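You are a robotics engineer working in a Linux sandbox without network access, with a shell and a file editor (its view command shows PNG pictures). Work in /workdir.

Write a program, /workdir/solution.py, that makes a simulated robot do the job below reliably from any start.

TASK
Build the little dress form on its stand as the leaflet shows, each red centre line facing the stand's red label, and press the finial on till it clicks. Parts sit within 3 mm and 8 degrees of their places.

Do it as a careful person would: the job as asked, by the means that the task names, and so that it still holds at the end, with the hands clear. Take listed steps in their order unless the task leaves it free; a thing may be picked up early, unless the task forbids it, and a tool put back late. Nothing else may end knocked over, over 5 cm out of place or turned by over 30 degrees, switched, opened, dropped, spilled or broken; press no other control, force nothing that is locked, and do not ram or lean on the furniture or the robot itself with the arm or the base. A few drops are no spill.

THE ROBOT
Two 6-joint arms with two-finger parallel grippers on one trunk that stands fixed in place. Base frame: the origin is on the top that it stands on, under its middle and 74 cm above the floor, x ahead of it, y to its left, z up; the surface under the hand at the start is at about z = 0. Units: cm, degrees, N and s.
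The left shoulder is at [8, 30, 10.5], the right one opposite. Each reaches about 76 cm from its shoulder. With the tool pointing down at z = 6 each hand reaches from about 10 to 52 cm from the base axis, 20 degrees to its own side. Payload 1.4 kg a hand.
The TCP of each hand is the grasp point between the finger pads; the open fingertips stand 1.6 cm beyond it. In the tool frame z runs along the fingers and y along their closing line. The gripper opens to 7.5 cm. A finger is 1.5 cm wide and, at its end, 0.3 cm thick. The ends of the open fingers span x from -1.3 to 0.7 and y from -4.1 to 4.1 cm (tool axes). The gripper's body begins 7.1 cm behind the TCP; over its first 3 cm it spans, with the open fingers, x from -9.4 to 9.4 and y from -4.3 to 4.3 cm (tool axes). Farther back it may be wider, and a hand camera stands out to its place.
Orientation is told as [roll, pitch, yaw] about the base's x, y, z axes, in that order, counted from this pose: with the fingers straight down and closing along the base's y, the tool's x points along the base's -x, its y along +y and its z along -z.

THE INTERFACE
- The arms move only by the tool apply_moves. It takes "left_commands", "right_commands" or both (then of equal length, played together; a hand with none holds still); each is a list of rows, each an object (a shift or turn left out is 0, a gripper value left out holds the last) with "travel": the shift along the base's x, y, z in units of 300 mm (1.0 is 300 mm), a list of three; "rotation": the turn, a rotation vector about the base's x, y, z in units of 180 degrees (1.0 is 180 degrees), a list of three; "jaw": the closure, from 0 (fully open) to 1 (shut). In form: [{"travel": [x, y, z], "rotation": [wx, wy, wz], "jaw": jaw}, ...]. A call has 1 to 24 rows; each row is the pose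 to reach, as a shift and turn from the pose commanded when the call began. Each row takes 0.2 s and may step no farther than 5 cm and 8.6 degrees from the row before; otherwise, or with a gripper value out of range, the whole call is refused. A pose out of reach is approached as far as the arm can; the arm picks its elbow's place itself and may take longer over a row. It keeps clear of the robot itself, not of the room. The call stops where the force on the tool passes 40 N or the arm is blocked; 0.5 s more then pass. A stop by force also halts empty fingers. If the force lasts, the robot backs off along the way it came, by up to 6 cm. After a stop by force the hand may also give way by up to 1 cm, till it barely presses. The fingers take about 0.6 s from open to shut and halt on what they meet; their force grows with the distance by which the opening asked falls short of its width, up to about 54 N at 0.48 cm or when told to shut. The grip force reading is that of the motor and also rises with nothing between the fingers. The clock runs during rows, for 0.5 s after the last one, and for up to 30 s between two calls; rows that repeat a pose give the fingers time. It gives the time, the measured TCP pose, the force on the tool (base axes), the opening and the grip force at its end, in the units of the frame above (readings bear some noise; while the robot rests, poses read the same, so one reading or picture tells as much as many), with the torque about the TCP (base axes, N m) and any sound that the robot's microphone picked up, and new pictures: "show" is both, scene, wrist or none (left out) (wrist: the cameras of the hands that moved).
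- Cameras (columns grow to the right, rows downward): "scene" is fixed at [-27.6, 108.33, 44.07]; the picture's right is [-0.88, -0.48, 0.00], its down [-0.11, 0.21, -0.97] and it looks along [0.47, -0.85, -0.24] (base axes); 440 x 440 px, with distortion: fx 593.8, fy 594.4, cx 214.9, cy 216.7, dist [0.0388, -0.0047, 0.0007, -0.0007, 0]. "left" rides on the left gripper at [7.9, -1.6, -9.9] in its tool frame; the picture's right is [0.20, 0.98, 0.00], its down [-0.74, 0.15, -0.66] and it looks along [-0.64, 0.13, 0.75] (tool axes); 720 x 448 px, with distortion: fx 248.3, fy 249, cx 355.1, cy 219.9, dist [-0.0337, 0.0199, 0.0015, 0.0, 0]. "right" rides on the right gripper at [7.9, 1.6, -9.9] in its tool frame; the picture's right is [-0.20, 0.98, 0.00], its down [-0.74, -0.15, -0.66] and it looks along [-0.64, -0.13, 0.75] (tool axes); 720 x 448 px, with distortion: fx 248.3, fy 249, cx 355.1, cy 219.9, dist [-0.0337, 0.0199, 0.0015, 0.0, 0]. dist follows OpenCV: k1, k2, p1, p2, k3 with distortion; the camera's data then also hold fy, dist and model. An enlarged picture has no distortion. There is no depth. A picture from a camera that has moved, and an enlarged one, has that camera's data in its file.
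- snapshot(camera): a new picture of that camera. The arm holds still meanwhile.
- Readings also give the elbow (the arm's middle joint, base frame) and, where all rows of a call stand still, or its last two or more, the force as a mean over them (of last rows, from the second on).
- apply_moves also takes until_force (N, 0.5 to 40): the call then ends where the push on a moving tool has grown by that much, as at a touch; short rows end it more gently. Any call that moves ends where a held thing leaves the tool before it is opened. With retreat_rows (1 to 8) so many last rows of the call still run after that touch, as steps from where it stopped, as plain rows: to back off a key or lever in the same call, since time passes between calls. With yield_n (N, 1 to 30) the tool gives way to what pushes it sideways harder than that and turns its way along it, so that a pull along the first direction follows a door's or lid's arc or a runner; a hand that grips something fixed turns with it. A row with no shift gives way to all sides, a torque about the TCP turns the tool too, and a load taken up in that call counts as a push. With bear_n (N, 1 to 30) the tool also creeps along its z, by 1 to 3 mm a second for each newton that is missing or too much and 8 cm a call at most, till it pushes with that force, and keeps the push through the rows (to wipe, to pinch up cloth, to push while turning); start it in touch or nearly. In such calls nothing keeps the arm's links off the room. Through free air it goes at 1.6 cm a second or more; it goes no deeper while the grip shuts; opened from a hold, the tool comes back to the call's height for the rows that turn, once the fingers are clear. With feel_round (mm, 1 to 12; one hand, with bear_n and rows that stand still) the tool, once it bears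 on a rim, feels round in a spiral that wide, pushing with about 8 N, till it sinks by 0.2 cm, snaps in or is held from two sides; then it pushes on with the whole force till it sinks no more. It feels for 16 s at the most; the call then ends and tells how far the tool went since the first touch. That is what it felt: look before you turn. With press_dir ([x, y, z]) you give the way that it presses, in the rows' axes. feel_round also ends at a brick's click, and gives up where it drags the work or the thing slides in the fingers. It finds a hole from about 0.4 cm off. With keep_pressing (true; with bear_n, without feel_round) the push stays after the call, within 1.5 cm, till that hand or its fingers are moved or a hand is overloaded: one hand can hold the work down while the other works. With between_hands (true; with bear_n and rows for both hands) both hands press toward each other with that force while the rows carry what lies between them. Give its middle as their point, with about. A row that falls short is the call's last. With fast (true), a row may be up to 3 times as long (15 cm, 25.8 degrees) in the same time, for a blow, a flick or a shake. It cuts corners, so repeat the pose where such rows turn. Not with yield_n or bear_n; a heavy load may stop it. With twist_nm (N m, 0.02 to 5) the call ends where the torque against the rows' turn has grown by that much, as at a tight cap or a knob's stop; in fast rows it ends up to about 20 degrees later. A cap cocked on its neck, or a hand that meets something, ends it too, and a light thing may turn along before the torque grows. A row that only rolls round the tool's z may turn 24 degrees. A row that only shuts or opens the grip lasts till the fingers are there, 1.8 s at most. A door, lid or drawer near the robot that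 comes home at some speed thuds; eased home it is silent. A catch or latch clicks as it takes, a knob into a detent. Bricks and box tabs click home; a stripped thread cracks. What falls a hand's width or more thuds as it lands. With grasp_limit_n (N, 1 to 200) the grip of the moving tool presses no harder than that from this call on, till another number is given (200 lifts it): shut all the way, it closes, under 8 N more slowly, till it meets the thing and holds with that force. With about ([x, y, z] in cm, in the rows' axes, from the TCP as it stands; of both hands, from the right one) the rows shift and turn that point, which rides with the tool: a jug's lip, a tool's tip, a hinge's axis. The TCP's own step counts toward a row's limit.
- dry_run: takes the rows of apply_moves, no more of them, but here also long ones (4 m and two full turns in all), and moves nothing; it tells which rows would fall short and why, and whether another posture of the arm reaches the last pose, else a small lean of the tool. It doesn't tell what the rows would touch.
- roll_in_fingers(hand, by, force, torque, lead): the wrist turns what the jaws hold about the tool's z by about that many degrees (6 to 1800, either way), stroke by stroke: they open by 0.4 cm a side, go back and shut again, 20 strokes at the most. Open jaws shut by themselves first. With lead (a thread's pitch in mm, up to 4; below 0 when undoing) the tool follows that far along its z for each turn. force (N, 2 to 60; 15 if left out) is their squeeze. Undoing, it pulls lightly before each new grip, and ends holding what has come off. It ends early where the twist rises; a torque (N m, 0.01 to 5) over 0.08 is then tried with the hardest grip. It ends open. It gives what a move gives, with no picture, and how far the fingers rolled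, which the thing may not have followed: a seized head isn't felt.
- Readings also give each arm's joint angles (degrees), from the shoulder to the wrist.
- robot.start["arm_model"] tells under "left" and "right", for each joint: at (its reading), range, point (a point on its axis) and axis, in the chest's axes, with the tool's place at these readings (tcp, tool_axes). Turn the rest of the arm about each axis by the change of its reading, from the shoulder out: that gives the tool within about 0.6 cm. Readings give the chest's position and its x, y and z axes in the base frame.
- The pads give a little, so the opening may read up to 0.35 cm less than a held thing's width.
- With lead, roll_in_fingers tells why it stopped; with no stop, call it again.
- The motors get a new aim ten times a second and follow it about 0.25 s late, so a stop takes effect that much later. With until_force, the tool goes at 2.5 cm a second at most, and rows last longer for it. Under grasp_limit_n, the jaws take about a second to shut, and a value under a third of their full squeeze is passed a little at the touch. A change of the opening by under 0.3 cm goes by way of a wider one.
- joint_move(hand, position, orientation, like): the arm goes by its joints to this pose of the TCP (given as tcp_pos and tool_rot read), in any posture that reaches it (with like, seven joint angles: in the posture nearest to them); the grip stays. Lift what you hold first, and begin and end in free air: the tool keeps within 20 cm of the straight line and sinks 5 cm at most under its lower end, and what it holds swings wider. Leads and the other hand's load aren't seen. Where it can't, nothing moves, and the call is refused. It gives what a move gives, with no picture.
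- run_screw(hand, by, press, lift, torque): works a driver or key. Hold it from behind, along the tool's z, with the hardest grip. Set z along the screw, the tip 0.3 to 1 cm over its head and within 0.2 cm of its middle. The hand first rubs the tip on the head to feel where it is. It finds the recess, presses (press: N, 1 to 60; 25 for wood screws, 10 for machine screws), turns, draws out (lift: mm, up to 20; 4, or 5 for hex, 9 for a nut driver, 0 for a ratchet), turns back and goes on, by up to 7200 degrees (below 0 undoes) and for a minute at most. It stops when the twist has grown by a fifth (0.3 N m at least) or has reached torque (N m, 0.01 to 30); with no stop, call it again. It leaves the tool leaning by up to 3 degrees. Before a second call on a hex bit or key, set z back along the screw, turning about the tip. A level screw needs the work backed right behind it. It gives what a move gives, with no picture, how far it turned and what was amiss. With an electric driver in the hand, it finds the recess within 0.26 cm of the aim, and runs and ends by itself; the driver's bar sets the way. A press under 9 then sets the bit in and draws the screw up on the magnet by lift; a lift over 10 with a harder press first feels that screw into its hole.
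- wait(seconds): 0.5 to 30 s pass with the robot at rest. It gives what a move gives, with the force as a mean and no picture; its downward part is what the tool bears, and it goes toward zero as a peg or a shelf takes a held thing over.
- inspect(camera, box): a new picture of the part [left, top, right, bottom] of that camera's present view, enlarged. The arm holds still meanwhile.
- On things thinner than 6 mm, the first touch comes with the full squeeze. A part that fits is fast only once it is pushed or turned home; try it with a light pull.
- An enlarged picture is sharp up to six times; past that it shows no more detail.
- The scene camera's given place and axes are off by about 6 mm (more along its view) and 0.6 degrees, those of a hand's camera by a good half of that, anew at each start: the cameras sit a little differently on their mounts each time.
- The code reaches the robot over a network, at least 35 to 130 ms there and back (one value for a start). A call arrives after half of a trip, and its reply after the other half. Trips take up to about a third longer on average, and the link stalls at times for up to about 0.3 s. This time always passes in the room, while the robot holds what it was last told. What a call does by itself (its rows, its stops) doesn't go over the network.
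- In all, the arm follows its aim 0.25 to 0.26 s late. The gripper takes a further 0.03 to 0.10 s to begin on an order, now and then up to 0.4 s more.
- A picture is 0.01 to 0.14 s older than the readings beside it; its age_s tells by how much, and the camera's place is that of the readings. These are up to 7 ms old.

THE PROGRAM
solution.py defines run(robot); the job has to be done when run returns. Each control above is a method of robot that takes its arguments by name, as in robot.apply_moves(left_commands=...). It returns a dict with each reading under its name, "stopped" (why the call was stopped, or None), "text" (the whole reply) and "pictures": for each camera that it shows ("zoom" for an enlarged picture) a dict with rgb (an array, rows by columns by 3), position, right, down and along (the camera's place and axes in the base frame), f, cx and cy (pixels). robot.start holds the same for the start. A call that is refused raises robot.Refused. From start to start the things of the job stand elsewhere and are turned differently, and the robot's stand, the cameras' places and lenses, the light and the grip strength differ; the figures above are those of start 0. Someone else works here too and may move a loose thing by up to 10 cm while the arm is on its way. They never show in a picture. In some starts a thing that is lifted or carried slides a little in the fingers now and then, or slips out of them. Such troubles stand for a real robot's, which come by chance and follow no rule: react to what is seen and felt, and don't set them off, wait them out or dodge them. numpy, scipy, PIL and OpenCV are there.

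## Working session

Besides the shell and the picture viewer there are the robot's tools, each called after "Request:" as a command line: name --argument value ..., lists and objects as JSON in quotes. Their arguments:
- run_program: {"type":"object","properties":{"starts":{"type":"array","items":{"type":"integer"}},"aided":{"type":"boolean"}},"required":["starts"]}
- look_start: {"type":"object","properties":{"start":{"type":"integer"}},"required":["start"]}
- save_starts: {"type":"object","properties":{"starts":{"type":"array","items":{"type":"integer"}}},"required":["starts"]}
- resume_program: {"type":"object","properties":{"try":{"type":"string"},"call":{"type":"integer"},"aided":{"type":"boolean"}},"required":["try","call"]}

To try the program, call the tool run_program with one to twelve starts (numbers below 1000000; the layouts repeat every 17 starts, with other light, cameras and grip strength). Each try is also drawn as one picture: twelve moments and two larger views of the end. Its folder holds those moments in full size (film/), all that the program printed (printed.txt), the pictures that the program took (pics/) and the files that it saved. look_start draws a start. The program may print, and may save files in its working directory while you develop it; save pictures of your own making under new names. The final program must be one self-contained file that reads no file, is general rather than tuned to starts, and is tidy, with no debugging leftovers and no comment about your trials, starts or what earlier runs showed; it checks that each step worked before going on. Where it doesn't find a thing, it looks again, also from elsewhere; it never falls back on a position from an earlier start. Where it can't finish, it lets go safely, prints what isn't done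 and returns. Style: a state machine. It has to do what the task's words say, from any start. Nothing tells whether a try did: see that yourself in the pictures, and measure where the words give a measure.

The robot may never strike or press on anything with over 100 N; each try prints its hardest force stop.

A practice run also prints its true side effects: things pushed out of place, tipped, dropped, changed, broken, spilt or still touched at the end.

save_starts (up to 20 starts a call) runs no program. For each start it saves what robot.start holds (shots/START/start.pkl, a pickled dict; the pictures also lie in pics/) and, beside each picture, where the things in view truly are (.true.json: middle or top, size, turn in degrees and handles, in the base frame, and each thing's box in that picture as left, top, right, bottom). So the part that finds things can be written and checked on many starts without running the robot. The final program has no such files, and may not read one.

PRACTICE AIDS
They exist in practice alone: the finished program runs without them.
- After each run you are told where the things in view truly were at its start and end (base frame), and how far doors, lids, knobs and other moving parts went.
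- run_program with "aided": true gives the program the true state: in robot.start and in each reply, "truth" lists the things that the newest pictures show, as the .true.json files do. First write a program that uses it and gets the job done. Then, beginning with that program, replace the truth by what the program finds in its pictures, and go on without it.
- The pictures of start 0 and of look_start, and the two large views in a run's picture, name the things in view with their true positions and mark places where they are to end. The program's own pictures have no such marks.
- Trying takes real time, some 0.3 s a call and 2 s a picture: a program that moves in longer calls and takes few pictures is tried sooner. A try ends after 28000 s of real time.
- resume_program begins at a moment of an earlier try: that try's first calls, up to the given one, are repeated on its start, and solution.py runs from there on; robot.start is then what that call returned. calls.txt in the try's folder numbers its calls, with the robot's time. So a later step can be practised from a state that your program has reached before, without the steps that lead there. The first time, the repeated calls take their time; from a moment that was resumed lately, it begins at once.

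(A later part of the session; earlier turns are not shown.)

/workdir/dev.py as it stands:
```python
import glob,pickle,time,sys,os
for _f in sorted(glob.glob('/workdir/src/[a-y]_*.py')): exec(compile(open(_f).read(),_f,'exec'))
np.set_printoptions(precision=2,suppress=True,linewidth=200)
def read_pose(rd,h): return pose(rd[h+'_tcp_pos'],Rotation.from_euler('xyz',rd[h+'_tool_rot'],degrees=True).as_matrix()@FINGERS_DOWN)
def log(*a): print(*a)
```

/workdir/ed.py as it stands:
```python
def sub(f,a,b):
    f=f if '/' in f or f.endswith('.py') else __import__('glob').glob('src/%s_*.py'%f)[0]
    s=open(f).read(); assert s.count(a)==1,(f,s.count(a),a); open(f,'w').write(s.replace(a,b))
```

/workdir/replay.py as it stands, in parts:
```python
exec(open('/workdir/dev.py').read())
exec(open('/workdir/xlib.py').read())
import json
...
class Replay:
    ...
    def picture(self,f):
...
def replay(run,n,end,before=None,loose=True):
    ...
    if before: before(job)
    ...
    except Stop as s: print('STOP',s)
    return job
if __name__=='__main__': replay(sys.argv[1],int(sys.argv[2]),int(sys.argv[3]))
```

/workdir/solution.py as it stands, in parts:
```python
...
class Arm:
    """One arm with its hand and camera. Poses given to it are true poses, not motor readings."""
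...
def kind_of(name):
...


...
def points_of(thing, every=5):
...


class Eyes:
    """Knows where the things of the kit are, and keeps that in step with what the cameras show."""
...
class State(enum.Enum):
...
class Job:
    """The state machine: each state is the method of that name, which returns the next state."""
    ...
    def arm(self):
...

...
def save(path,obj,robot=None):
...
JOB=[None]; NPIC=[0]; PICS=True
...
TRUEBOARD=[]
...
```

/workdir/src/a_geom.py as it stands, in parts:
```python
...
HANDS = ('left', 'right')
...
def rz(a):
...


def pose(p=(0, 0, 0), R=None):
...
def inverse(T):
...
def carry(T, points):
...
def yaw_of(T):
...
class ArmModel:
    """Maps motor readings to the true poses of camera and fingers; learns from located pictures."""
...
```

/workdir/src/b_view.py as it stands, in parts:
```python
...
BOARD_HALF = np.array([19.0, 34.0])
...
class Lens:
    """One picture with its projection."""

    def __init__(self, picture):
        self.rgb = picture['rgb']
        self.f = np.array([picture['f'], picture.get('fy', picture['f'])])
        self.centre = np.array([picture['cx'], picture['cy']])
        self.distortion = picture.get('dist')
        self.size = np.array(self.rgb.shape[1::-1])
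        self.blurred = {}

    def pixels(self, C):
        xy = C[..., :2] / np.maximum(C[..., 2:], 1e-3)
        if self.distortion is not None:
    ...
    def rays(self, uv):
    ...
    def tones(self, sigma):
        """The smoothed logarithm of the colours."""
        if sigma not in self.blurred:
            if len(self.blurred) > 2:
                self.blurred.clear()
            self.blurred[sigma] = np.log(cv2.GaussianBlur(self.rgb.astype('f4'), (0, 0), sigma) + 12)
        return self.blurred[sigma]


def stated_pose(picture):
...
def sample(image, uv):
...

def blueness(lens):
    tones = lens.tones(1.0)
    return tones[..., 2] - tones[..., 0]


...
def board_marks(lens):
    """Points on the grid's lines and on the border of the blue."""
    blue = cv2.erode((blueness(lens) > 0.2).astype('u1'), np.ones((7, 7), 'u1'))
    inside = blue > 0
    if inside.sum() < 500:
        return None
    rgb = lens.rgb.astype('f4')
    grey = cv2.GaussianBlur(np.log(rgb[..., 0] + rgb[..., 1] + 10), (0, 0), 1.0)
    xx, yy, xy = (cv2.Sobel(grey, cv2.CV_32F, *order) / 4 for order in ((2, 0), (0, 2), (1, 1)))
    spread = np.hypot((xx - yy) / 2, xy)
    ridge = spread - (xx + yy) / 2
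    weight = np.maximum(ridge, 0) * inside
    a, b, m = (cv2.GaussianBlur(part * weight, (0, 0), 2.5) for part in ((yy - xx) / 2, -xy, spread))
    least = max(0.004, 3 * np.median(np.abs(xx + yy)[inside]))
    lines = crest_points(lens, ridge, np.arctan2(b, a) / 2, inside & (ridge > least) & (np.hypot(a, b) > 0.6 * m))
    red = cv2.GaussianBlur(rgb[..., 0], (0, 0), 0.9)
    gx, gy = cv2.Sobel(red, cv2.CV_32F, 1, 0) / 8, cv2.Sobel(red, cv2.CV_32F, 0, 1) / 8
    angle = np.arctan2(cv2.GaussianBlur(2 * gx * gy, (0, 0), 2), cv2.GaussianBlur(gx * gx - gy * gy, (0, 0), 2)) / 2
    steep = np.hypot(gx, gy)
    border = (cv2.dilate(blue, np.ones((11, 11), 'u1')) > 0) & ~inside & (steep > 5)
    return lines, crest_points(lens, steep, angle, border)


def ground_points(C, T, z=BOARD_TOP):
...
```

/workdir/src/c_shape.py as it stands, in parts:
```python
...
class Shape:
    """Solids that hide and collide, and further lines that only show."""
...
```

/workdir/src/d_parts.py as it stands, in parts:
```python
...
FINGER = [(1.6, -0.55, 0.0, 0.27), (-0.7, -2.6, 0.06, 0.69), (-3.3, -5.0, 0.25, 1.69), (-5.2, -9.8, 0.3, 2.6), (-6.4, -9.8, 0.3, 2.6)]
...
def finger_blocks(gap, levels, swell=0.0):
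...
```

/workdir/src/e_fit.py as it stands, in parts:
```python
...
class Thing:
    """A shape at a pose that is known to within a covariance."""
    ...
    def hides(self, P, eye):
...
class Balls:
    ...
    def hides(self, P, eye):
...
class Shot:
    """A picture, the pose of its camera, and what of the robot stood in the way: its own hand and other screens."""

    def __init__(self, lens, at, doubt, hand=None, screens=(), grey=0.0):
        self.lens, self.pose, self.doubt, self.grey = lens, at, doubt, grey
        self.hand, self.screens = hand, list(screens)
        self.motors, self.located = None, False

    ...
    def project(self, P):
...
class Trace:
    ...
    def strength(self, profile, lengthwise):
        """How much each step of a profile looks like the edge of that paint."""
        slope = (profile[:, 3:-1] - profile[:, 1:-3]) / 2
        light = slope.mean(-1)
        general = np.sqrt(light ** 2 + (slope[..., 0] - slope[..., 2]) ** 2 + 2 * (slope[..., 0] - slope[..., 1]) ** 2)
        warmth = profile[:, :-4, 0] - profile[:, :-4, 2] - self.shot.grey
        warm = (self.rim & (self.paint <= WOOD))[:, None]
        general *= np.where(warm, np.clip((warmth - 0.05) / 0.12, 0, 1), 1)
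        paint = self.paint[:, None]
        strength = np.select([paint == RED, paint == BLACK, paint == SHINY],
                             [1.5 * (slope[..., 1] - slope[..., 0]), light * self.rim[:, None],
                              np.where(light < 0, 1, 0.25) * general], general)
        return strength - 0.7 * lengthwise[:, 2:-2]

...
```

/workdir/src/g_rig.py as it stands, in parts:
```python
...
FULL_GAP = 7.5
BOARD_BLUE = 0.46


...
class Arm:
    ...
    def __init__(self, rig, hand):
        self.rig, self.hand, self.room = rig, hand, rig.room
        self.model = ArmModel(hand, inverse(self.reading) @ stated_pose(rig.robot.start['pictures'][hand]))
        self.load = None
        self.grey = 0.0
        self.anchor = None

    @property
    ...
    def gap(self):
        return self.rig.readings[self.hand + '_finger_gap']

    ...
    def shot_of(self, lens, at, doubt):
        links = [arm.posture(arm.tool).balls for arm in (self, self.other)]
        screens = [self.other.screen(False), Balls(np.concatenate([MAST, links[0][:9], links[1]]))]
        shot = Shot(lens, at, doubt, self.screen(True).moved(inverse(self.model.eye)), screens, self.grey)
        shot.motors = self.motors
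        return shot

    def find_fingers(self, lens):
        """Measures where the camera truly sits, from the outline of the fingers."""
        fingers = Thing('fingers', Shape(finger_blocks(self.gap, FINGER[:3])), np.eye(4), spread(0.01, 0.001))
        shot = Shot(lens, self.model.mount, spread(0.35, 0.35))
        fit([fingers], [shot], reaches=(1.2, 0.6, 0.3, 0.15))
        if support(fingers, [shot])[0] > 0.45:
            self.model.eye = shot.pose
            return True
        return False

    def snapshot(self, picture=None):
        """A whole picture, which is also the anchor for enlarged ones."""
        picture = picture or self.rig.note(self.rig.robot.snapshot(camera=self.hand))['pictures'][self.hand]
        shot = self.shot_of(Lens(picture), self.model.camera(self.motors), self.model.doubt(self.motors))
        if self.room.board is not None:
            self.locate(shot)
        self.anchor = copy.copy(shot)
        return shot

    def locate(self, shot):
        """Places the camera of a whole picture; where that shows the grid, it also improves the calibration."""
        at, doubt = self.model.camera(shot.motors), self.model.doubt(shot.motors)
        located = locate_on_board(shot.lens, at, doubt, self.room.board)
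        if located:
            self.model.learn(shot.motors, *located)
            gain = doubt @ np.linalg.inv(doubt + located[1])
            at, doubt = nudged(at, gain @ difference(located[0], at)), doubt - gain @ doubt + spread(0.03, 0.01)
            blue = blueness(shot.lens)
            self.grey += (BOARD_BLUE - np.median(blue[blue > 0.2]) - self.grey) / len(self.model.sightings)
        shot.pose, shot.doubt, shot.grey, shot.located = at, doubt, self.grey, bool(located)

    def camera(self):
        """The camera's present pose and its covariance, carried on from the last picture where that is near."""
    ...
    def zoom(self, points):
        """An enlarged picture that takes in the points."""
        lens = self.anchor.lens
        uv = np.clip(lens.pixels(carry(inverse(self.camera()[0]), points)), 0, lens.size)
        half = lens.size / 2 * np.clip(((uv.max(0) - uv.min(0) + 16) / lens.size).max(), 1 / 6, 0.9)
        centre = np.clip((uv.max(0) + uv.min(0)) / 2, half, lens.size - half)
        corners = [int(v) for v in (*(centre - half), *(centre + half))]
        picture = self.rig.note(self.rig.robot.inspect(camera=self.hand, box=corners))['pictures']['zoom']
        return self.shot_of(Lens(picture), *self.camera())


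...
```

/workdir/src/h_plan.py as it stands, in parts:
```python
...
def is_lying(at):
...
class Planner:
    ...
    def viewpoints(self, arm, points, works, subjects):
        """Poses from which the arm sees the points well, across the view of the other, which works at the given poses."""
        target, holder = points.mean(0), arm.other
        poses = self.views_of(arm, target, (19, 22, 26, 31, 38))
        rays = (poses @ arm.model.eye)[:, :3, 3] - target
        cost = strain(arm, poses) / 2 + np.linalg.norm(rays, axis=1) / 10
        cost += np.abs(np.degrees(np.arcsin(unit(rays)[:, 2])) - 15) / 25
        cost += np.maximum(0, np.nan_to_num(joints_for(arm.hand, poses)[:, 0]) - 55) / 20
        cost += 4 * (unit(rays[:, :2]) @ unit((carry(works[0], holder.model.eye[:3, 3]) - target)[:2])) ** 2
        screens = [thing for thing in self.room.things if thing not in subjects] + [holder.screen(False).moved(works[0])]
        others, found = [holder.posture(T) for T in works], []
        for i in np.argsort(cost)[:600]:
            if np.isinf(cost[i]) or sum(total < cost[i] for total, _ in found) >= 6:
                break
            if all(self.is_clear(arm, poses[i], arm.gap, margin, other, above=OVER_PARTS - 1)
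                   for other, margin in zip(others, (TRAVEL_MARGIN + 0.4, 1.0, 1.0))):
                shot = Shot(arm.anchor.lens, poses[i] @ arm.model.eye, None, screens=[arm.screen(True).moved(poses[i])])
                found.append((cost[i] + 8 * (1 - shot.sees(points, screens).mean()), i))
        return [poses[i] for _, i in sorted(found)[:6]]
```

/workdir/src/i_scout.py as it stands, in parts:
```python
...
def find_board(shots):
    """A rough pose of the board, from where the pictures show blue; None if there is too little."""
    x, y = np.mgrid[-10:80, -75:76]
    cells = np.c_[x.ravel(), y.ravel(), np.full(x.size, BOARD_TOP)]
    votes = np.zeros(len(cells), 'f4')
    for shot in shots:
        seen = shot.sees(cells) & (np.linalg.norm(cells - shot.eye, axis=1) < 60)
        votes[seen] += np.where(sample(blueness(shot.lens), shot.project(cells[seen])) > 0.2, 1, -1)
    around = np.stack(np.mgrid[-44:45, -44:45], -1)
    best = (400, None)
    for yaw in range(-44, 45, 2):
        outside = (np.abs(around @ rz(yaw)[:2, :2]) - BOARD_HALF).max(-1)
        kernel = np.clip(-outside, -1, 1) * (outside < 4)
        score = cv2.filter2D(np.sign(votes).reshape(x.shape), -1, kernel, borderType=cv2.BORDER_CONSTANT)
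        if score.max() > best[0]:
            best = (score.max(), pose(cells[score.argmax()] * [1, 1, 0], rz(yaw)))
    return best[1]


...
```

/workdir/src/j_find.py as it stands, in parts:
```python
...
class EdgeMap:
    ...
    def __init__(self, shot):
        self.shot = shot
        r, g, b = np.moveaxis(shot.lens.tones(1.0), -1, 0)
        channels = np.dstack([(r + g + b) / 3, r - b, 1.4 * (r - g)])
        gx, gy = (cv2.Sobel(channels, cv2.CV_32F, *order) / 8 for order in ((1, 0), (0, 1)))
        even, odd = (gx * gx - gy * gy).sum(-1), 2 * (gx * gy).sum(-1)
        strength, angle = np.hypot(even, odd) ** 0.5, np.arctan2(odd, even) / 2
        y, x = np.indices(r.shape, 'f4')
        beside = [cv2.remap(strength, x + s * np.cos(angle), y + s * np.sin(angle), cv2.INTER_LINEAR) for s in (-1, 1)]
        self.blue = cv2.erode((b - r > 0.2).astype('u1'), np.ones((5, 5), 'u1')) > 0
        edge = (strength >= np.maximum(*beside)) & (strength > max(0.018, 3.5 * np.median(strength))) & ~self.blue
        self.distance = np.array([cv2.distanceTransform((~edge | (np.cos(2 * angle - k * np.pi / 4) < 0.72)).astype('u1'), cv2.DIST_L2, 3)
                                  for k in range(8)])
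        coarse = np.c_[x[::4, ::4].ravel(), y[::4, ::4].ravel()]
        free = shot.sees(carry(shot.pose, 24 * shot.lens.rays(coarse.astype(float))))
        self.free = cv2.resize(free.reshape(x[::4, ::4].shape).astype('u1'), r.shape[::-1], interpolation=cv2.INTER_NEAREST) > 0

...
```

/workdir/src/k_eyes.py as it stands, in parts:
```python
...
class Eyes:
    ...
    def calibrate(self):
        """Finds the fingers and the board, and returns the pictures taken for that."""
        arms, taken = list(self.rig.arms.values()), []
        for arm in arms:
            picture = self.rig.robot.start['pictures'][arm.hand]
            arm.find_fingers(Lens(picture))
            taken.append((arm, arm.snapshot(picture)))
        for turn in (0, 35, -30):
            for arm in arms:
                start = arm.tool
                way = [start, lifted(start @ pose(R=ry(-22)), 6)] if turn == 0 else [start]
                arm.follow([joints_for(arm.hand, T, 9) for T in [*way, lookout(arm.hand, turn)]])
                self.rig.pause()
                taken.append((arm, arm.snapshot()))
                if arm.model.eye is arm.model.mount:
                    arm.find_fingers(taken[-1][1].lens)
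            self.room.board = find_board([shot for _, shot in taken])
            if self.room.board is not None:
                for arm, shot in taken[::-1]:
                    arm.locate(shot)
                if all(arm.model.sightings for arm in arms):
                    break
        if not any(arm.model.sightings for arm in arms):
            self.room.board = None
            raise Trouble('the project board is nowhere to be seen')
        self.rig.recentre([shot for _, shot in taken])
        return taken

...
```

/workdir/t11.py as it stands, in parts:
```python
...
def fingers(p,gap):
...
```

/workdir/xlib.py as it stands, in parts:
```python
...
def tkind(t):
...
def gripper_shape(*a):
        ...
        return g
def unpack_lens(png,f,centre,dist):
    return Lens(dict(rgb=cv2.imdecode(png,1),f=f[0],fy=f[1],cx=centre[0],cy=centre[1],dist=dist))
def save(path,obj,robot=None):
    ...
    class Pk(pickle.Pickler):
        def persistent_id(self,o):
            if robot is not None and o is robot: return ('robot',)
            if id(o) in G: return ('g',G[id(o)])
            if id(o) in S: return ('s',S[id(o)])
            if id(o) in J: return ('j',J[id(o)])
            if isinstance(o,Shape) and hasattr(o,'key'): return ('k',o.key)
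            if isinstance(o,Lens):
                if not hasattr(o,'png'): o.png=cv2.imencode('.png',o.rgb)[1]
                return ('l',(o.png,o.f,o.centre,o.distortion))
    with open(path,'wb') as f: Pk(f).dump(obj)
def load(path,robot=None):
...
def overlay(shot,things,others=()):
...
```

Request:
save_starts --starts '[120,121,122,123,124,125,126,127,128,129,130,131,132,133,134,135,136,137,138,139]'

```text
shots/120: start.pkl, pics/000_scene.true.json, pics/000_right.true.json, pics/000_left.true.json
shots/121: start.pkl, pics/000_scene.true.json, pics/000_right.true.json, pics/000_left.true.json
shots/122: start.pkl, pics/000_scene.true.json, pics/000_right.true.json, pics/000_left.true.json
shots/123: start.pkl, pics/000_scene.true.json, pics/000_right.true.json, pics/000_left.true.json
shots/124: start.pkl, pics/000_scene.true.json, pics/000_right.true.json, pics/000_left.true.json
shots/125: start.pkl, pics/000_scene.true.json, pics/000_right.true.json, pics/000_left.true.json
shots/126: start.pkl, pics/000_scene.true.json, pics/000_right.true.json, pics/000_left.true.json
shots/127: start.pkl, pics/000_scene.true.json, pics/000_right.true.json, pics/000_left.true.json
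shots/128: start.pkl, pics/000_scene.true.json, pics/000_right.true.json, pics/000_left.true.json
shots/129: start.pkl, pics/000_scene.true.json, pics/000_right.true.json, pics/000_left.true.json
shots/130: start.pkl, pics/000_scene.true.json, pics/000_right.true.json, pics/000_left.true.json
shots/131: start.pkl, pics/000_scene.true.json, pics/000_right.true.json, pics/000_left.true.json
shots/132: start.pkl, pics/000_scene.true.json, pics/000_right.true.json, pics/000_left.true.json
shots/133: start.pkl, pics/000_scene.true.json, pics/000_right.true.json, pics/000_left.true.json
shots/134: start.pkl, pics/000_scene.true.json, pics/000_right.true.json, pics/000_left.true.json
shots/135: start.pkl, pics/000_scene.true.json, pics/000_right.true.json, pics/000_left.true.json
shots/136: start.pkl, pics/000_scene.true.json, pics/000_right.true.json, pics/000_left.true.json
shots/137: start.pkl, pics/000_scene.true.json, pics/000_right.true.json, pics/000_left.true.json
shots/138: start.pkl, pics/000_scene.true.json, pics/000_right.true.json, pics/000_left.true.json
shots/139: start.pkl, pics/000_scene.true.json, pics/000_right.true.json, pics/000_left.true.json
```

```bash
cd /workdir && cat > t36.py <<'E'
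exec(open('/workdir/dev.py').read())
import json
rows=[];ims=[]
for s in list(range(17))+list(range(100,140)):
    st=pickle.load(open(f'shots/{s}/start.pkl','rb'))
    bd=[t for c in('scene','left','right') for t in json.load(open(f'shots/{s}/pics/000_{c}.true.json'))['things'] if 'blue project' in t['name']][0]
    for h in HANDS:
        p=st['pictures'][h]; L=Lens(p); T=stated_pose(p); tool=read_pose(st,h)
        y,x=np.mgrid[0:448:4,0:720:4]; uv=np.c_[x.ravel(),y.ravel()].astype(float); C=L.rays(uv)
        G=ground_points(C,T); sh=Shot(L,T,None)
        grip=Thing('g',gripper_shape(h,7.5,0,False),tool); P=carry(T,24*C)
        hid=grip.hides(P,T[:3,3]); hid2=cv2.erode(hid.reshape(x.shape).astype('u1'),np.ones((9,9),'u1')).ravel()>0
        hid3=cv2.dilate(hid.reshape(x.shape).astype('u1'),np.ones((9,9),'u1')).ravel()>0
        ins=(BOARD_HALF-np.abs(G[:,:2]-bd['centre'][:2])).min(1)
        t=sample(L.tones(1.0),uv); rgb=L.rgb[::4,::4].reshape(-1,3)
        def med(m): return np.median(t[m],0) if m.sum()>30 else np.full(3,np.nan)
        b,f,tb=med((ins>2)&~hid3),med(hid2),med((ins<-3)&(ins>-8)&(G[:,0]<52)&~hid3)
        noise=np.median(np.abs(cv2.Laplacian(L.rgb[...,1].astype('f4'),-1)))
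        rows.append([s,h=='left',b[2]-b[0],b[2]-b[1],f[2]-f[0],f[2]-f[1],tb[2]-tb[0],np.exp(b.mean())-12,np.exp(f.mean())-12,np.exp(tb.mean())-12,noise,(rgb.max(1)>=254).mean()])
        ims.append(L.rgb)
R=np.array(rows,float)
o=np.argsort(np.nan_to_num(R[:,4],nan=9))
print('start left board:b-r b-g  finger:b-r b-g  table b-r  lum b f t noise sat')
for i in list(o[:12])+list(o[-12:]): print(R[i])
print(np.nanpercentile(R,[0,5,50,95,100],axis=0)); print('board-finger',np.nanpercentile(R[:,2]-R[:,4],[0,5,50,95,100]),'table-finger',np.nanpercentile(R[:,6]-R[:,4],[0,5,50,95,100]))
pick=list(o[:3])+list(o[-3:])+list(np.argsort(R[:,8])[:3])+list(np.argsort(-R[:,8])[:3])+list(np.argsort(-R[:,10])[:3])
cv2.imwrite('v/a.jpg',cv2.resize(np.vstack([np.hstack([ims[i] for i in pick[k:k+3]]) for k in range(0,15,3)])[...,::-1],None,fx=.6,fy=.6,interpolation=cv2.INTER_AREA)); print(R[pick,:2].T)
E
python3 t36.py
```

```text
start left board:b-r b-g  finger:b-r b-g  table b-r  lum b f t noise sat
[101.     0.     0.36   0.17  -0.12  -0.07  -0.29 102.52  63.72 199.7    5.     0.  ]
[120.     0.     0.29   0.15  -0.11  -0.04  -0.31  83.91  52.45 136.07   2.     0.  ]
[  5.     1.     0.34   0.16  -0.1   -0.06  -0.32  99.84  68.06 179.37   3.     0.  ]
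[105.     0.     0.32   0.17  -0.1   -0.05  -0.32  84.63  55.15 151.84   3.     0.  ]
[105.     1.     0.28   0.15  -0.1   -0.03  -0.3   86.17  59.3  175.91   5.     0.  ]
[135.     1.     0.28   0.13  -0.1   -0.05  -0.31  95.99  58.21 173.86   5.     0.  ]
[136.     1.     0.3    0.14  -0.1   -0.05  -0.32  83.75  59.16 149.07   5.     0.  ]
[126.     0.     0.31   0.15  -0.1   -0.05  -0.32  98.07  69.78 171.17   4.     0.  ]
[130.     0.     0.36   0.16  -0.1   -0.07  -0.26 101.81  55.63 195.88   3.     0.  ]
[  3.     0.     0.34   0.17  -0.09  -0.04  -0.31  80.35  50.36 142.77   4.     0.  ]
[126.     1.     0.34   0.16  -0.09  -0.05  -0.28  79.07  62.36 150.91   2.     0.  ]
[136.     0.     0.32   0.16  -0.09  -0.05  -0.3   96.04  66.05 188.63   3.     0.  ]
[133.     0.     0.46   0.21   0.06   0.04  -0.13 113.55  72.43 199.08   3.     0.  ]
[124.     1.     0.45   0.22   0.06   0.01  -0.16 113.76  73.98 186.87   2.     0.  ]
[134.     1.     0.42   0.2    0.07   0.04  -0.15  91.83  63.83 162.97   2.     0.  ]
[ 12.     1.     0.47   0.22   0.07   0.01  -0.16  84.15  52.9  138.51   2.     0.  ]
[  6.     0.     0.54   0.29   0.07   0.06  -0.13  88.23  60.93 164.3    4.     0.  ]
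[132.     0.     0.53   0.23   0.09   0.01  -0.14  93.07  61.32 167.14   3.     0.  ]
[114.     1.     0.53   0.28   0.11   0.06  -0.12  88.41  57.97 145.48   2.     0.  ]
[118.     0.     0.53   0.29   0.11   0.08  -0.11 113.5   74.17 199.46   2.     0.  ]
[  0.     0.     0.54   0.26   0.11   0.04  -0.09  92.03  58.66 192.5    4.     0.  ]
[  6.     1.     0.51   0.27   0.11   0.07  -0.11  90.69  57.98 154.93   4.     0.  ]
[  9.     1.     0.55   0.28   0.13   0.06  -0.09 105.68  62.64 174.22   5.     0.  ]
[118.     1.     0.53   0.27   0.14   0.08  -0.07 123.66  94.37 241.07   2.     0.05]
[[  0.     0.     0.28   0.11  -0.12  -0.07  -0.32  67.75  42.82 123.09   2.     0.  ]
 [  2.65   0.     0.3    0.14  -0.1   -0.05  -0.31  75.63  48.82 136.5    2.     0.  ]
 [111.     0.5    0.41   0.2    0.    -0.    -0.22  91.81  60.48 165.4    3.     0.  ]
 [136.35   1.     0.53   0.27   0.1    0.05  -0.13 113.62  73.17 199.22   5.     0.  ]
 [139.     1.     0.55   0.29   0.14   0.08  -0.07 130.38  94.37 241.07   6.     0.05]]
board-finger [0.31 0.36 0.42 0.47 0.49] table-finger [-0.3  -0.26 -0.21 -0.18 -0.16]
[[101. 120.   5.   6.   9. 118. 122. 110.   7. 118. 138.   5.  14. 110. 129.]
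 [  0.   0.   1.   1.   1.   1.   0.   0.   0.   1.   1.   0.   0.   0.   1.]]
```

View /workdir/v/a.jpg

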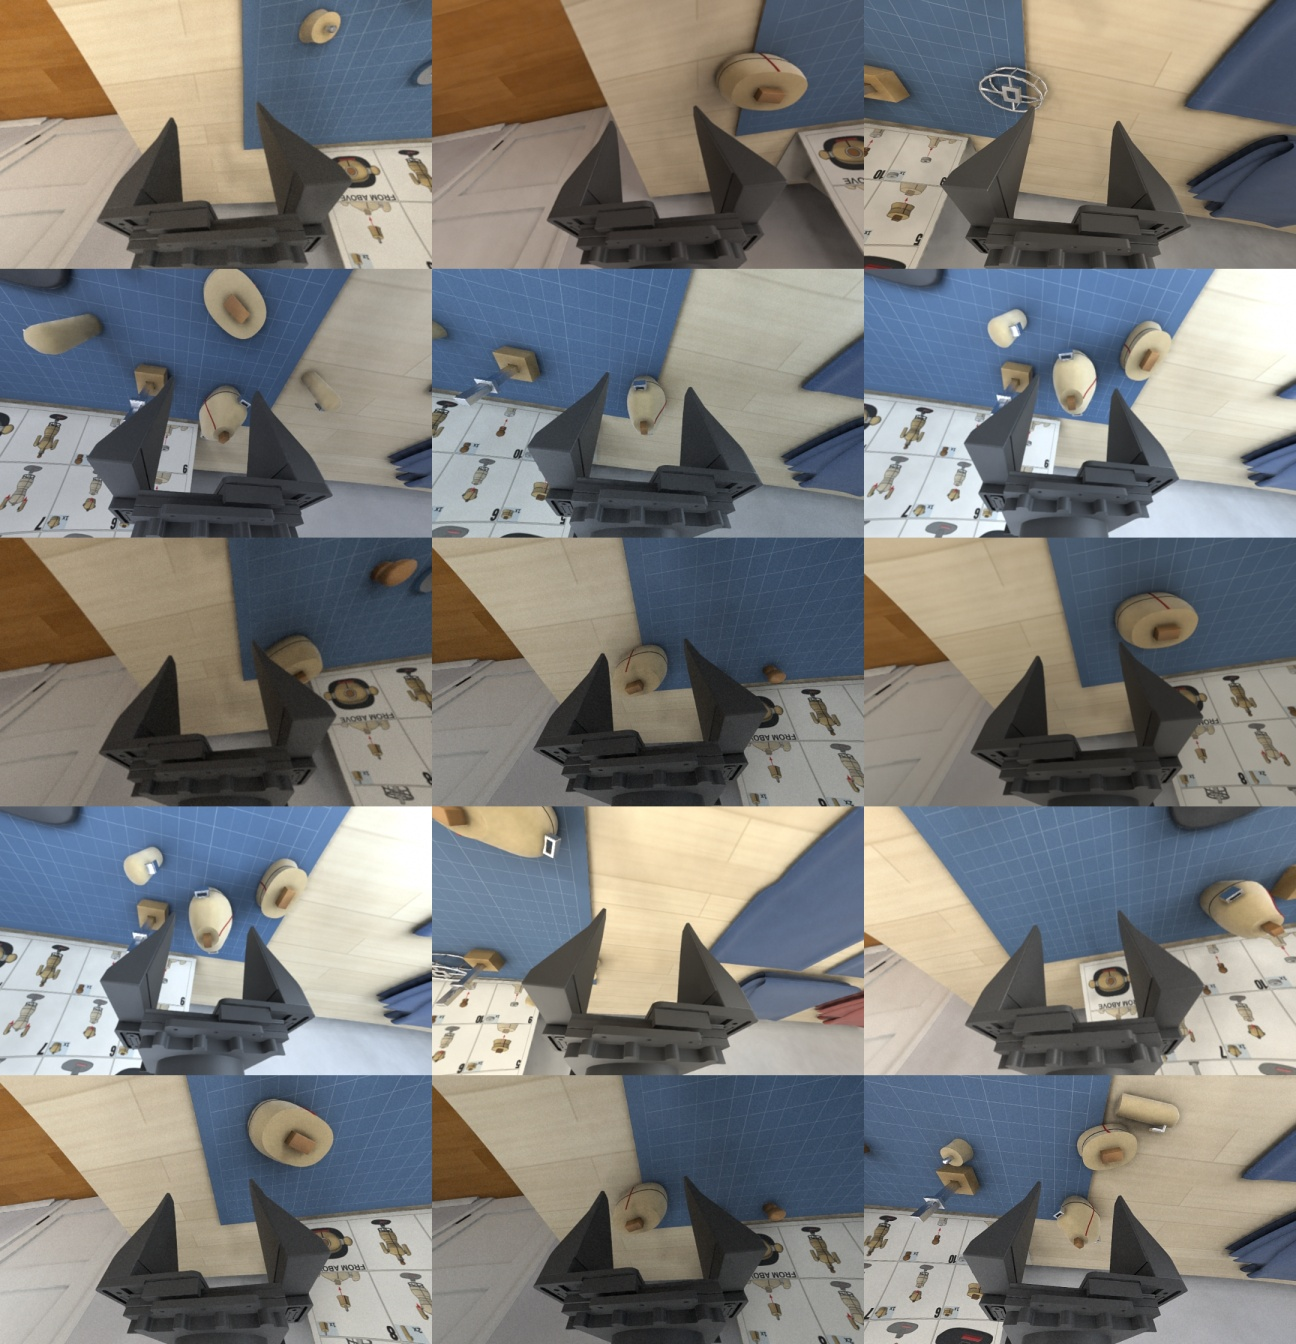

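```bash
cd /workdir && df -h . | tail -1 && mkdir -p bench && cat > mkbench.py <<'E'
# replays a run with its own code and saves the inputs of each measurement
import sys,glob,json
run=sys.argv[1]
exec(compile(open('/workdir/runs/%s/solution.py'%run).read(),'sol','exec')); run=sys.argv[1]
src=open('/workdir/replay.py').read(); exec(src[src.index('import json'):src.index("if __name__")])
PICS=False
def dump(tag,kind,obj):
    job=JOB[0]; r=job.rig.robot
    save('/workdir/bench/%s_%04d_%s_%s.pkl'%(run,r.n,tag,kind),(job,obj,list(TRUEBOARD)),r)
_z=Arm.zoom; _c=Eyes.confirm; _m=Eyes.measure_load; _o=Job.offset_seen
def confirm(self,thing,arm):
    shot=_z(arm,points_of(thing)); dump('confirm',thing.kind,(thing,arm,shot))
    Arm.zoom=lambda *a: shot
    try: return _c(self,thing,arm)
    finally: Arm.zoom=_z
def measure_load(self,arm,shots,reach,base=None):
    dump('load',arm.load.kind,(arm,shots,reach,base)); return _m(self,arm,shots,reach,base)
def offset_seen(self,name,shots):
    dump('seen',kind_of(name),(name,shots)); return _o(self,name,shots)
Eyes.confirm=confirm; Eyes.measure_load=measure_load; Job.offset_seen=offset_seen; Eyes.identify=_identify
n=int(sys.argv[2]) if len(sys.argv)>2 else min(int(f.split('_')[-2]) for f in glob.glob('/workdir/runs/%s/state_*CHOOSE.pkl'%run))
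replay(run,n,10**6,loose=False)
E
(python3 mkbench.py 022_start27 | tail -2; python3 mkbench.py 019_start20 | tail -2) 2>&1 | cut -c1-200 & 
(python3 mkbench.py 022_start29 139 | tail -2; python3 mkbench.py 020_start22 | tail -2;  python3 mkbench.py 021_start22 | tail -2) 2>&1 | cut -c1-200; wait; ls bench | wc -l; du -sh bench
```

```text
/dev/vda        252G  3.3G   78G   5% /
== WITHDRAW finial call 780 clock 1123.7 real 120 cpu 100
The form is built and the finial has clicked.
Traceback (most recent call last):
  File "/workdir/mkbench.py", line 22, in <module>
    replay(run,n,10**6,loose=False)
    ~~~~~~^^^^^^^^^^^^^^^^^^^^^^^^^
  File "<string>", line 33, in replay
TypeError: Job.run() takes 1 positional argument but 2 were given
== WITHDRAW second arm call 993 clock 1662.3 real 217 cpu 199
Not done: bust, second arm not in place (there is no way to take the bust).
Traceback (most recent call last):
  File "/workdir/mkbench.py", line 22, in <module>
    replay(run,n,10**6,loose=False)
    ~~~~~~^^^^^^^^^^^^^^^^^^^^^^^^^
  File "<string>", line 33, in replay
TypeError: Job.run() takes 1 positional argument but 2 were given
Traceback (most recent call last):
  File "/workdir/mkbench.py", line 20, in <module>
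    Eyes.confirm=confirm; Eyes.measure_load=measure_load; Job.offset_seen=offset_seen; Eyes.identify=_identify
                                                                                                     ^^^^^^^^^
NameError: name '_identify' is not defined
179
464M	bench
```

```bash
cd /workdir && grep -n "def run\|def offset_seen\|def measure_load\|def confirm\|state = State.SURVEY\|_identify" runs/0{19,20,21}*/solution.py; python3 - <<'E'
s=open('/workdir/mkbench.py').read()
s=s.replace("exec(compile(open('/workdir/runs/%s/solution.py'%run).read(),'sol','exec'))","code=open('/workdir/runs/%s/solution.py'%run).read().replace('def run(self):','def run(self, state=State.SURVEY):').replace('        state = State.SURVEY\\n','')\nexec(compile(code,'sol','exec'))")
s=s.replace("; Eyes.identify=_identify","\nif '_identify' in globals(): Eyes.identify=_identify")
s=s.replace("_o=Job.offset_seen","_o=getattr(Job,'offset_seen',None)")
open('/workdir/mkbench.py','w').write(s)
E
(python3 mkbench.py 019_start20 | tail -2) 2>&1 | cut -c1-200 & 
(python3 mkbench.py 020_start22 | tail -2;  python3 mkbench.py 021_start22 | tail -2) 2>&1 | cut -c1-200; wait; ls bench | wc -l; du -sh bench
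```

```text
runs/019_start20/solution.py:2035:    def confirm(self, thing, arm):
runs/019_start20/solution.py:2043:    def measure_load(self, arm, shots, reach, base=None):
runs/019_start20/solution.py:2118:    def run(self):
runs/019_start20/solution.py:2119:        state = State.SURVEY
runs/019_start20/solution.py:2433:    def offset_seen(self, name, shots):
runs/019_start20/solution.py:2513:def run(robot):
runs/019_start20/solution.py:2603:_identify=Eyes.identify
runs/019_start20/solution.py:2605:    r=self.rig.robot; save('finder_%04d.pkl'%r.n,(self,[m.shot for m in finder.maps],finder.cells),r); _identify(self,finder)
runs/019_start20/solution.py:2607:def run(robot):
runs/020_start22/solution.py:2035:    def confirm(self, thing, arm):
runs/020_start22/solution.py:2043:    def measure_load(self, arm, shots, reach, base=None):
runs/020_start22/solution.py:2118:    def run(self):
runs/020_start22/solution.py:2119:        state = State.SURVEY
runs/020_start22/solution.py:2433:    def offset_seen(self, name, shots):
runs/020_start22/solution.py:2513:def run(robot):
runs/020_start22/solution.py:2603:_identify=Eyes.identify
runs/020_start22/solution.py:2605:    r=self.rig.robot; save('finder_%04d.pkl'%r.n,(self,[m.shot for m in finder.maps],finder.cells),r); _identify(self,finder)
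runs/020_start22/solution.py:2607:def run(robot):
runs/021_start22/solution.py:2037:    def confirm(self, thing, arm):
runs/021_start22/solution.py:2045:    def measure_load(self, arm, shots, reach, base=None):
runs/021_start22/solution.py:2120:    def run(self, state=State.SURVEY):
runs/021_start22/solution.py:2434:    def offset_seen(self, name, shots):
runs/021_start22/solution.py:2514:def run(robot):
runs/021_start22/solution.py:2604:def run(robot):
== WITHDRAW finial call 662 clock 899.8 real 67 cpu 59
The form is built and the finial has clicked.
== WITHDRAW bust call 458 clock 594.5 real 60 cpu 53
Not done: first arm, second arm, neck, plate, finial not in place (there is no way to take the first arm).
== WITHDRAW finial call 778 clock 1022.9 real 47 cpu 46
The form is built and the finial has clicked.
346
905M	bench
```

```bash
cd /workdir && python3 - <<'E'
from ed import sub
sub('b','''    """One picture with its projection."""

    def __init__(self, picture):
        self.rgb = picture['rgb']
''','''    """One picture with its projection and its camera's colour cast."""

    def __init__(self, picture, cast=0.0):
        self.rgb, self.cast = picture['rgb'], cast
''')
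sub('b','''"""The smoothed logarithm of the colours."""''','''"""The smoothed logarithm of the true colours."""''')
sub('b',"(0, 0), sigma) + 12)\n","(0, 0), sigma) + 12) - self.cast\n")
sub('b','''def blueness(lens):
    tones = lens.tones(1.0)
    return tones[..., 2] - tones[..., 0]
''','''def blue_in(lens):
    """Where the picture is as blue as the board, as ones and zeros."""
    tones = lens.tones(1.0)
    return (tones[..., 2] - tones[..., 0] > 0.18).astype('u1')
''')
sub('b',"cv2.erode((blueness(lens) > 0.2).astype('u1'), np.ones((7, 7), 'u1'))","cv2.erode(blue_in(lens), np.ones((7, 7), 'u1'))")
sub('i',"np.where(sample(blueness(shot.lens), shot.project(cells[seen])) > 0.2, 1, -1)","np.where(sample(blue_in(shot.lens), shot.project(cells[seen])), 1, -1)")
sub('j','''        self.blue = cv2.erode((b - r > 0.2).astype('u1'), np.ones((5, 5), 'u1')) > 0
''','''        blue = cv2.erode(blue_in(shot.lens), np.ones((5, 5), 'u1')) > 0
''')
sub('j',"& ~self.blue","& ~blue")
sub('e',", screens=(), grey=0.0):",", screens=()):")
sub('e',"self.lens, self.pose, self.doubt, self.grey = lens, at, doubt, grey","self.lens, self.pose, self.doubt = lens, at, doubt")
sub('e',"profile[:, :-4, 2] - self.shot.grey","profile[:, :-4, 2]")
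sub('e',"(warmth - 0.05) / 0.12","(warmth - 0.08) / 0.12")
sub('g',"BOARD_BLUE = 0.46\n","")
sub('g','''        self.model = ArmModel(hand, inverse(self.reading) @ stated_pose(rig.robot.start['pictures'][hand]))
        self.load = None
        self.grey = 0.0
        self.anchor = None
''','''        picture = rig.robot.start['pictures'][hand]
        self.model = ArmModel(hand, inverse(self.reading) @ stated_pose(picture))
        self.cast = self.colour_cast(Lens(picture))
        self.load = self.anchor = None
''')
sub('g',", screens, self.grey)",", screens)")
sub('g','''    def find_fingers(self, lens):''','''    def colour_cast(self, lens):
        """How the camera tints the neutral grey of the fingers."""
        points = Shape(finger_blocks(self.gap, FINGER[1:4], -0.25)).skin
        tones = np.median(sample(lens.tones(2.0), lens.pixels(carry(inverse(self.model.mount), points))), 0)
        return tones - tones.mean()

    def find_fingers(self, lens):''')
sub('g',"shot = self.shot_of(Lens(picture), self.model.camera(self.motors)","shot = self.shot_of(Lens(picture, self.cast), self.model.camera(self.motors)")
sub('g','''            blue = blueness(shot.lens)
            self.grey += (BOARD_BLUE - np.median(blue[blue > 0.2]) - self.grey) / len(self.model.sightings)
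        shot.pose, shot.doubt, shot.grey, shot.located = at, doubt, self.grey, bool(located)''','''        shot.pose, shot.doubt, shot.located = at, doubt, bool(located)''')
sub('g',"return self.shot_of(Lens(picture), *self.camera())","return self.shot_of(Lens(picture, self.cast), *self.camera())")
sub('k',"arm.find_fingers(Lens(picture))","arm.find_fingers(Lens(picture, arm.cast))")
sub('xlib.py',"""def unpack_lens(png,f,centre,dist):
    return Lens(dict(rgb=cv2.imdecode(png,1),f=f[0],fy=f[1],cx=centre[0],cy=centre[1],dist=dist))""","""def unpack_lens(png,f,centre,dist,cast=0.0):
    return Lens(dict(rgb=cv2.imdecode(png,1),f=f[0],fy=f[1],cx=centre[0],cy=centre[1],dist=dist),cast)""")
sub('xlib.py',"(o.png,o.f,o.centre,o.distortion)","(o.png,o.f,o.centre,o.distortion,o.cast)")
E
grep -n "blueness\|grey" src/*.py fake.py | grep -v "^src/b_view.py.*grey"; cat > t37.py <<'E'
exec(open('/workdir/dev.py').read())
src=open('t36.py').read(); src=src[src.index('import json'):src.index('R=np.array')]
src=src.replace("        ims.append(L.rgb)","""        a=Arm.__new__(Arm); a.hand=h; a.rig=type('R',(),dict(readings=st)); a.model=ArmModel(h,inverse(tool)@T); c=a.colour_cast(L); rows[-1].append(c[2]-c[0])""")
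exec(src); R=np.array(rows,float)
print(np.percentile(R[:,-1]-R[:,4],[0,5,50,95,100]),np.nanpercentile(R[:,2]-R[:,-1],[0,5,50,95,100]),np.nanpercentile(R[:,6]-R[:,-1],[0,5,50,95,100]))
E
python3 t37.py
```

```text
src/g_rig.py:147:        """How the camera tints the neutral grey of the fingers."""
[-0.08 -0.05 -0.02  0.01  0.02] [0.33 0.36 0.43 0.51 0.53] [-0.32 -0.26 -0.19 -0.14 -0.1 ]
```

```bash
cd /workdir && cat > bench.py <<'E'
exec(open('/workdir/dev.py').read())
exec(open('/workdir/xlib.py').read())
import json
PICS=False
CAST={}
def cast_of(run,arm):
    if (run,arm.hand) not in CAST:
        r=run.replace('021','020'); d=json.load(open('/workdir/runs/%s/pics/000_%s.json'%(r,arm.hand))); d['rgb']=cv2.imread('/workdir/runs/%s/pics/000_%s.png'%(r,arm.hand))[...,::-1].copy()
        a=Arm.__new__(Arm); a.hand=arm.hand; a.rig=type('R',(),dict(readings={arm.hand+'_finger_gap':7.5})); a.model=arm.model
        CAST[run,arm.hand]=a.colour_cast(Lens(d))
    return CAST[run,arm.hand]
class Dummy: n=0
def case(f):
    job,obj,tb=load(f,Dummy()); JOB[0]=job; TRUEBOARD[:]=tb; tag=f.split('_')[-2]; run='_'.join(os.path.basename(f).split('_')[:2])
    shots=[obj[2]] if tag=='confirm' else obj[1]
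    for s in shots:
        if np.ndim(s.lens.cast)==0: s.lens.cast=cast_of(run,job.rig.arms[s.hand.shape.key[0]])
    return job,obj,tag,shots
def err(thing):
    job=JOB[0]; c=[t for t in job.rig.readings.get('truth') or [] if tkind(t)==thing.kind]
    if not c: return np.full(4,np.nan)
    T=pose(TRUEBOARD[0])@inverse(job.room.board)@thing.pose; P=carry(T,thing.shape.skin); m=(P.max(0)+P.min(0))/2 if is_lying(T) else carry(T,thing.shape.middle)
    t=min(c,key=lambda t:np.linalg.norm(t['centre']-m)); per=dict(pole=90,cage=180,plate=1e-3,finial=1e-3).get(thing.kind,360)
    return np.r_[m-t['centre'],np.nan if is_lying(T) else (yaw_of(T)-t['yaw']+per/2)%per-per/2]
LAST=[None]
def log(tag,*a):
    if tag.strip()=='refit': LAST[0]=a
def evaluate(f,turn=0):
    job,obj,tag,shots=case(f); t=time.process_time()
    R=pose(R=rz(turn))
    if tag=='confirm':
        thing,arm,shot=obj; arm.zoom=lambda p:shot; thing.pose=thing.pose@R; job.eyes.confirm(thing,arm)
    elif tag=='load':
        arm,shots,reach,base=obj; arm.load.pose=arm.load.pose@R; job.eyes.measure_load(arm,shots,reach,base)
    else:
        job.parts[obj[0]].pose=job.parts[obj[0]].pose@R; job.offset_seen(*obj)
    kind,s,trial,cams,others=LAST[0]
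    return float(s),err(trial[0]),err(trial[1]) if len(trial)>1 else np.full(4,np.nan),time.process_time()-t
def show_case(out):
    kind,s,trial,cams,others=LAST[0]; im=np.hstack([overlay(z,trial,others) for z in cams])
    if out: cv2.imwrite(out,im)
    return im
def files(*kinds): return [f for f in sorted(glob.glob('/workdir/bench/*.pkl')) if (not kinds or f[:-4].split('_')[-1] in kinds) and not ('022_start29' in f and int(f.split('_')[-3])>890)]
def _ev(a): return evaluate(*a)
def table(fs,turn=0,bad=3.5):
    from multiprocessing import Pool
    with Pool(2) as p: res=p.map(_ev,[(f,turn) for f in fs])
    by=collections.defaultdict(list)
    for f,r in zip(fs,res):
        by[tuple(f[:-4].split('_')[-2:])].append(r)
        if abs(r[1][3])>bad or np.abs(r[1][:3]).max()>.33 or r[0]<.5: print('  !',os.path.basename(f),r[0],r[1])
    for k,v in sorted(by.items()):
        E=np.array([r[1] for r in v]); B=np.array([r[2] for r in v]); rms=lambda x:np.sqrt(np.nanmean(x**2,0)) if np.isfinite(x).any() else 0
        print(k,len(v),'support %.3f'%np.mean([r[0] for r in v]),'rms',np.round(rms(E),3),'rel',np.round(rms(E-B),3),'t %.2f'%np.mean([r[3] for r in v]))
    return res
if __name__=='__main__':
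    import warnings; warnings.simplefilter('ignore'); np.set_printoptions(precision=3)
    table(files(*sys.argv[2:]),float(sys.argv[1]))
E
OMP_NUM_THREADS=1 python3 bench.py 0
```

```text
  ! 019_start20_0448_confirm_arm.pkl 0.74 [ 0.047  0.05  -0.013 -5.468]
  ! 021_start22_0557_confirm_arm.pkl 0.49 [-0.017  0.04   0.046 -0.109]
  ! 021_start22_0696_load_plate.pkl 0.54 [-0.48  -0.19   0.049 -0.   ]
  ! 022_start27_0358_confirm_arm.pkl 0.65 [ 0.163 -0.002 -0.019 16.609]
  ! 022_start27_0375_load_arm.pkl 0.71 [-0.033  0.004 -0.033 10.856]
  ! 022_start27_0457_load_arm.pkl 0.66 [ 0.124  0.06   0.129 25.18 ]
  ! 022_start27_0464_confirm_arm.pkl 0.59 [ 0.28   0.003 -0.019 22.465]
  ! 022_start27_0469_confirm_arm.pkl 0.71 [ 0.256 -0.425 -0.098 13.515]
  ! 022_start27_0542_load_neck.pkl 0.75 [-0.008 -0.023  0.031 -3.881]
  ! 022_start27_0548_load_neck.pkl 0.78 [ 0.086  0.057  0.016 -3.618]
  ! 022_start27_0554_load_neck.pkl 0.71 [ -0.054   0.097  -0.056 -16.487]
  ! 022_start27_0561_load_neck.pkl 0.69 [ -0.036   0.204  -0.054 -14.87 ]
  ! 022_start27_0566_load_neck.pkl 0.68 [ -0.039   0.107  -0.042 -14.236]
  ! 022_start27_0570_load_neck.pkl 0.7 [ -0.018   0.178  -0.063 -12.572]
  ! 022_start27_0580_load_neck.pkl 0.73 [  0.025  -0.076   0.    -22.463]
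  ! 022_start27_0587_confirm_neck.pkl 0.75 [-0.016  0.015  0.043 -5.826]
  ! 022_start27_0775_seen_arm.pkl 0.89 [ 0.076  0.085 -0.026 -5.12 ]
  ! 022_start27_0780_seen_arm.pkl 0.65 [ 0.022  0.039 -0.008 -5.634]
  ! 022_start29_0653_confirm_arm.pkl 0.51 [ 0.094 -0.103 -0.032  7.286]
  ! 022_start29_0874_seen_arm.pkl 0.6 [ 0.373  0.177 -0.205  0.113]
('confirm', 'arm') 34 support 0.728 rms [0.111 0.126 0.053 6.35 ] rel 0 t 0.04
('confirm', 'bust') 6 support 0.762 rms [0.052 0.027 0.042 0.409] rel 0 t 0.06
('confirm', 'cage') 4 support 0.767 rms [0.031 0.05  0.064 0.3  ] rel 0 t 0.05
('confirm', 'finial') 9 support 0.934 rms [0.043 0.042 0.027 0.   ] rel 0 t 0.04
('confirm', 'hip') 6 support 0.733 rms [0.08  0.035 0.058 0.346] rel 0 t 0.05
('confirm', 'neck') 13 support 0.832 rms [0.047 0.045 0.019 1.891] rel 0 t 0.08
('confirm', 'plate') 10 support 0.885 rms [0.064 0.056 0.012 0.   ] rel 0 t 0.04
('confirm', 'pole') 4 support 0.805 rms [0.022 0.025 0.025 0.564] rel 0 t 0.03
('confirm', 'waist') 4 support 0.828 rms [0.026 0.037 0.019 0.596] rel 0 t 0.05
('load', 'arm') 47 support 0.797 rms [0.06  0.075 0.042 4.2  ] rel [0.049 0.055 0.074 2.06 ] t 0.12
('load', 'bust') 17 support 0.779 rms [0.058 0.064 0.036 0.437] rel [0.064 0.047 0.065 0.853] t 0.15
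('load', 'cage') 16 support 0.690 rms [0.061 0.073 0.051 0.323] rel [0.041 0.031 0.057 1.471] t 0.14
('load', 'finial') 14 support 0.957 rms [0.062 0.062 0.045 0.   ] rel [0.053 0.028 0.082 0.427] t 0.09
('load', 'hip') 17 support 0.789 rms [0.065 0.077 0.046 0.372] rel [0.044 0.056 0.049 1.065] t 0.13
('load', 'neck') 28 support 0.793 rms [0.054 0.086 0.051 7.045] rel [0.107 0.258 0.094 5.866] t 0.22
('load', 'plate') 19 support 0.731 rms [0.12  0.097 0.052 0.   ] rel [0.138 0.045 0.036 0.521] t 0.14
('load', 'pole') 28 support 0.763 rms [0.097 0.09  0.04  1.472] rel [0.03  0.034 0.037 1.478] t 0.10
('load', 'waist') 16 support 0.793 rms [0.091 0.057 0.047 0.278] rel [0.037 0.051 0.055 0.336] t 0.16
('seen', 'arm') 16 support 0.769 rms [0.119 0.085 0.06  2.205] rel [0.128 0.074 0.074 2.181] t 0.10
('seen', 'bust') 4 support 0.720 rms [0.084 0.105 0.062 0.33 ] rel [0.041 0.05  0.044 1.314] t 0.14
('seen', 'cage') 4 support 0.740 rms [0.073 0.048 0.03  0.412] rel [0.03  0.019 0.027 1.068] t 0.13
('seen', 'finial') 4 support 0.890 rms [0.064 0.069 0.027 0.   ] rel [0.046 0.009 0.087 0.796] t 0.09
('seen', 'hip') 4 support 0.790 rms [0.053 0.087 0.053 0.395] rel [0.054 0.077 0.032 1.25 ] t 0.12
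('seen', 'neck') 4 support 0.612 rms [0.067 0.099 0.038 0.551] rel [0.032 0.047 0.075 0.621] t 0.22
('seen', 'plate') 4 support 0.753 rms [0.039 0.067 0.053 0.   ] rel [0.051 0.061 0.022 0.552] t 0.10
('seen', 'pole') 4 support 0.802 rms [0.126 0.101 0.032 0.922] rel [0.009 0.022 0.008 1.05 ] t 0.10
('seen', 'waist') 4 support 0.708 rms [0.094 0.041 0.063 0.339] rel [0.027 0.028 0.02  0.122] t 0.14
```

```bash
cd /workdir && cat > t38.py <<'E'
src=open('/workdir/bench.py').read(); exec(src[:src.index("if __name__")])
ims=[]
for k in sys.argv[1:]:
    f=glob.glob('/workdir/bench/*%s*'%k)[0]; r=evaluate(f); im=show_case(None)
    cv2.putText(im,'%s %.2f %s'%(k,r[0],r[1]),(5,20),0,.6,(0,0,255),2)
    ims+=[im[:,i:i+720] for i in range(0,im.shape[1],720)]
ims=[cv2.resize(i,(720,448)) for i in ims]
if len(ims)%2: ims.append(ims[0]*0)
cv2.imwrite('/workdir/v/a.jpg',np.vstack([np.hstack(ims[i:i+2]) for i in range(0,len(ims),2)]),[cv2.IMWRITE_JPEG_QUALITY,90])
E
python3 t38.py 27_0358 27_0457 27_0375 27_0464 27_0469 21_start22_0696
```

```text
(no output)
```

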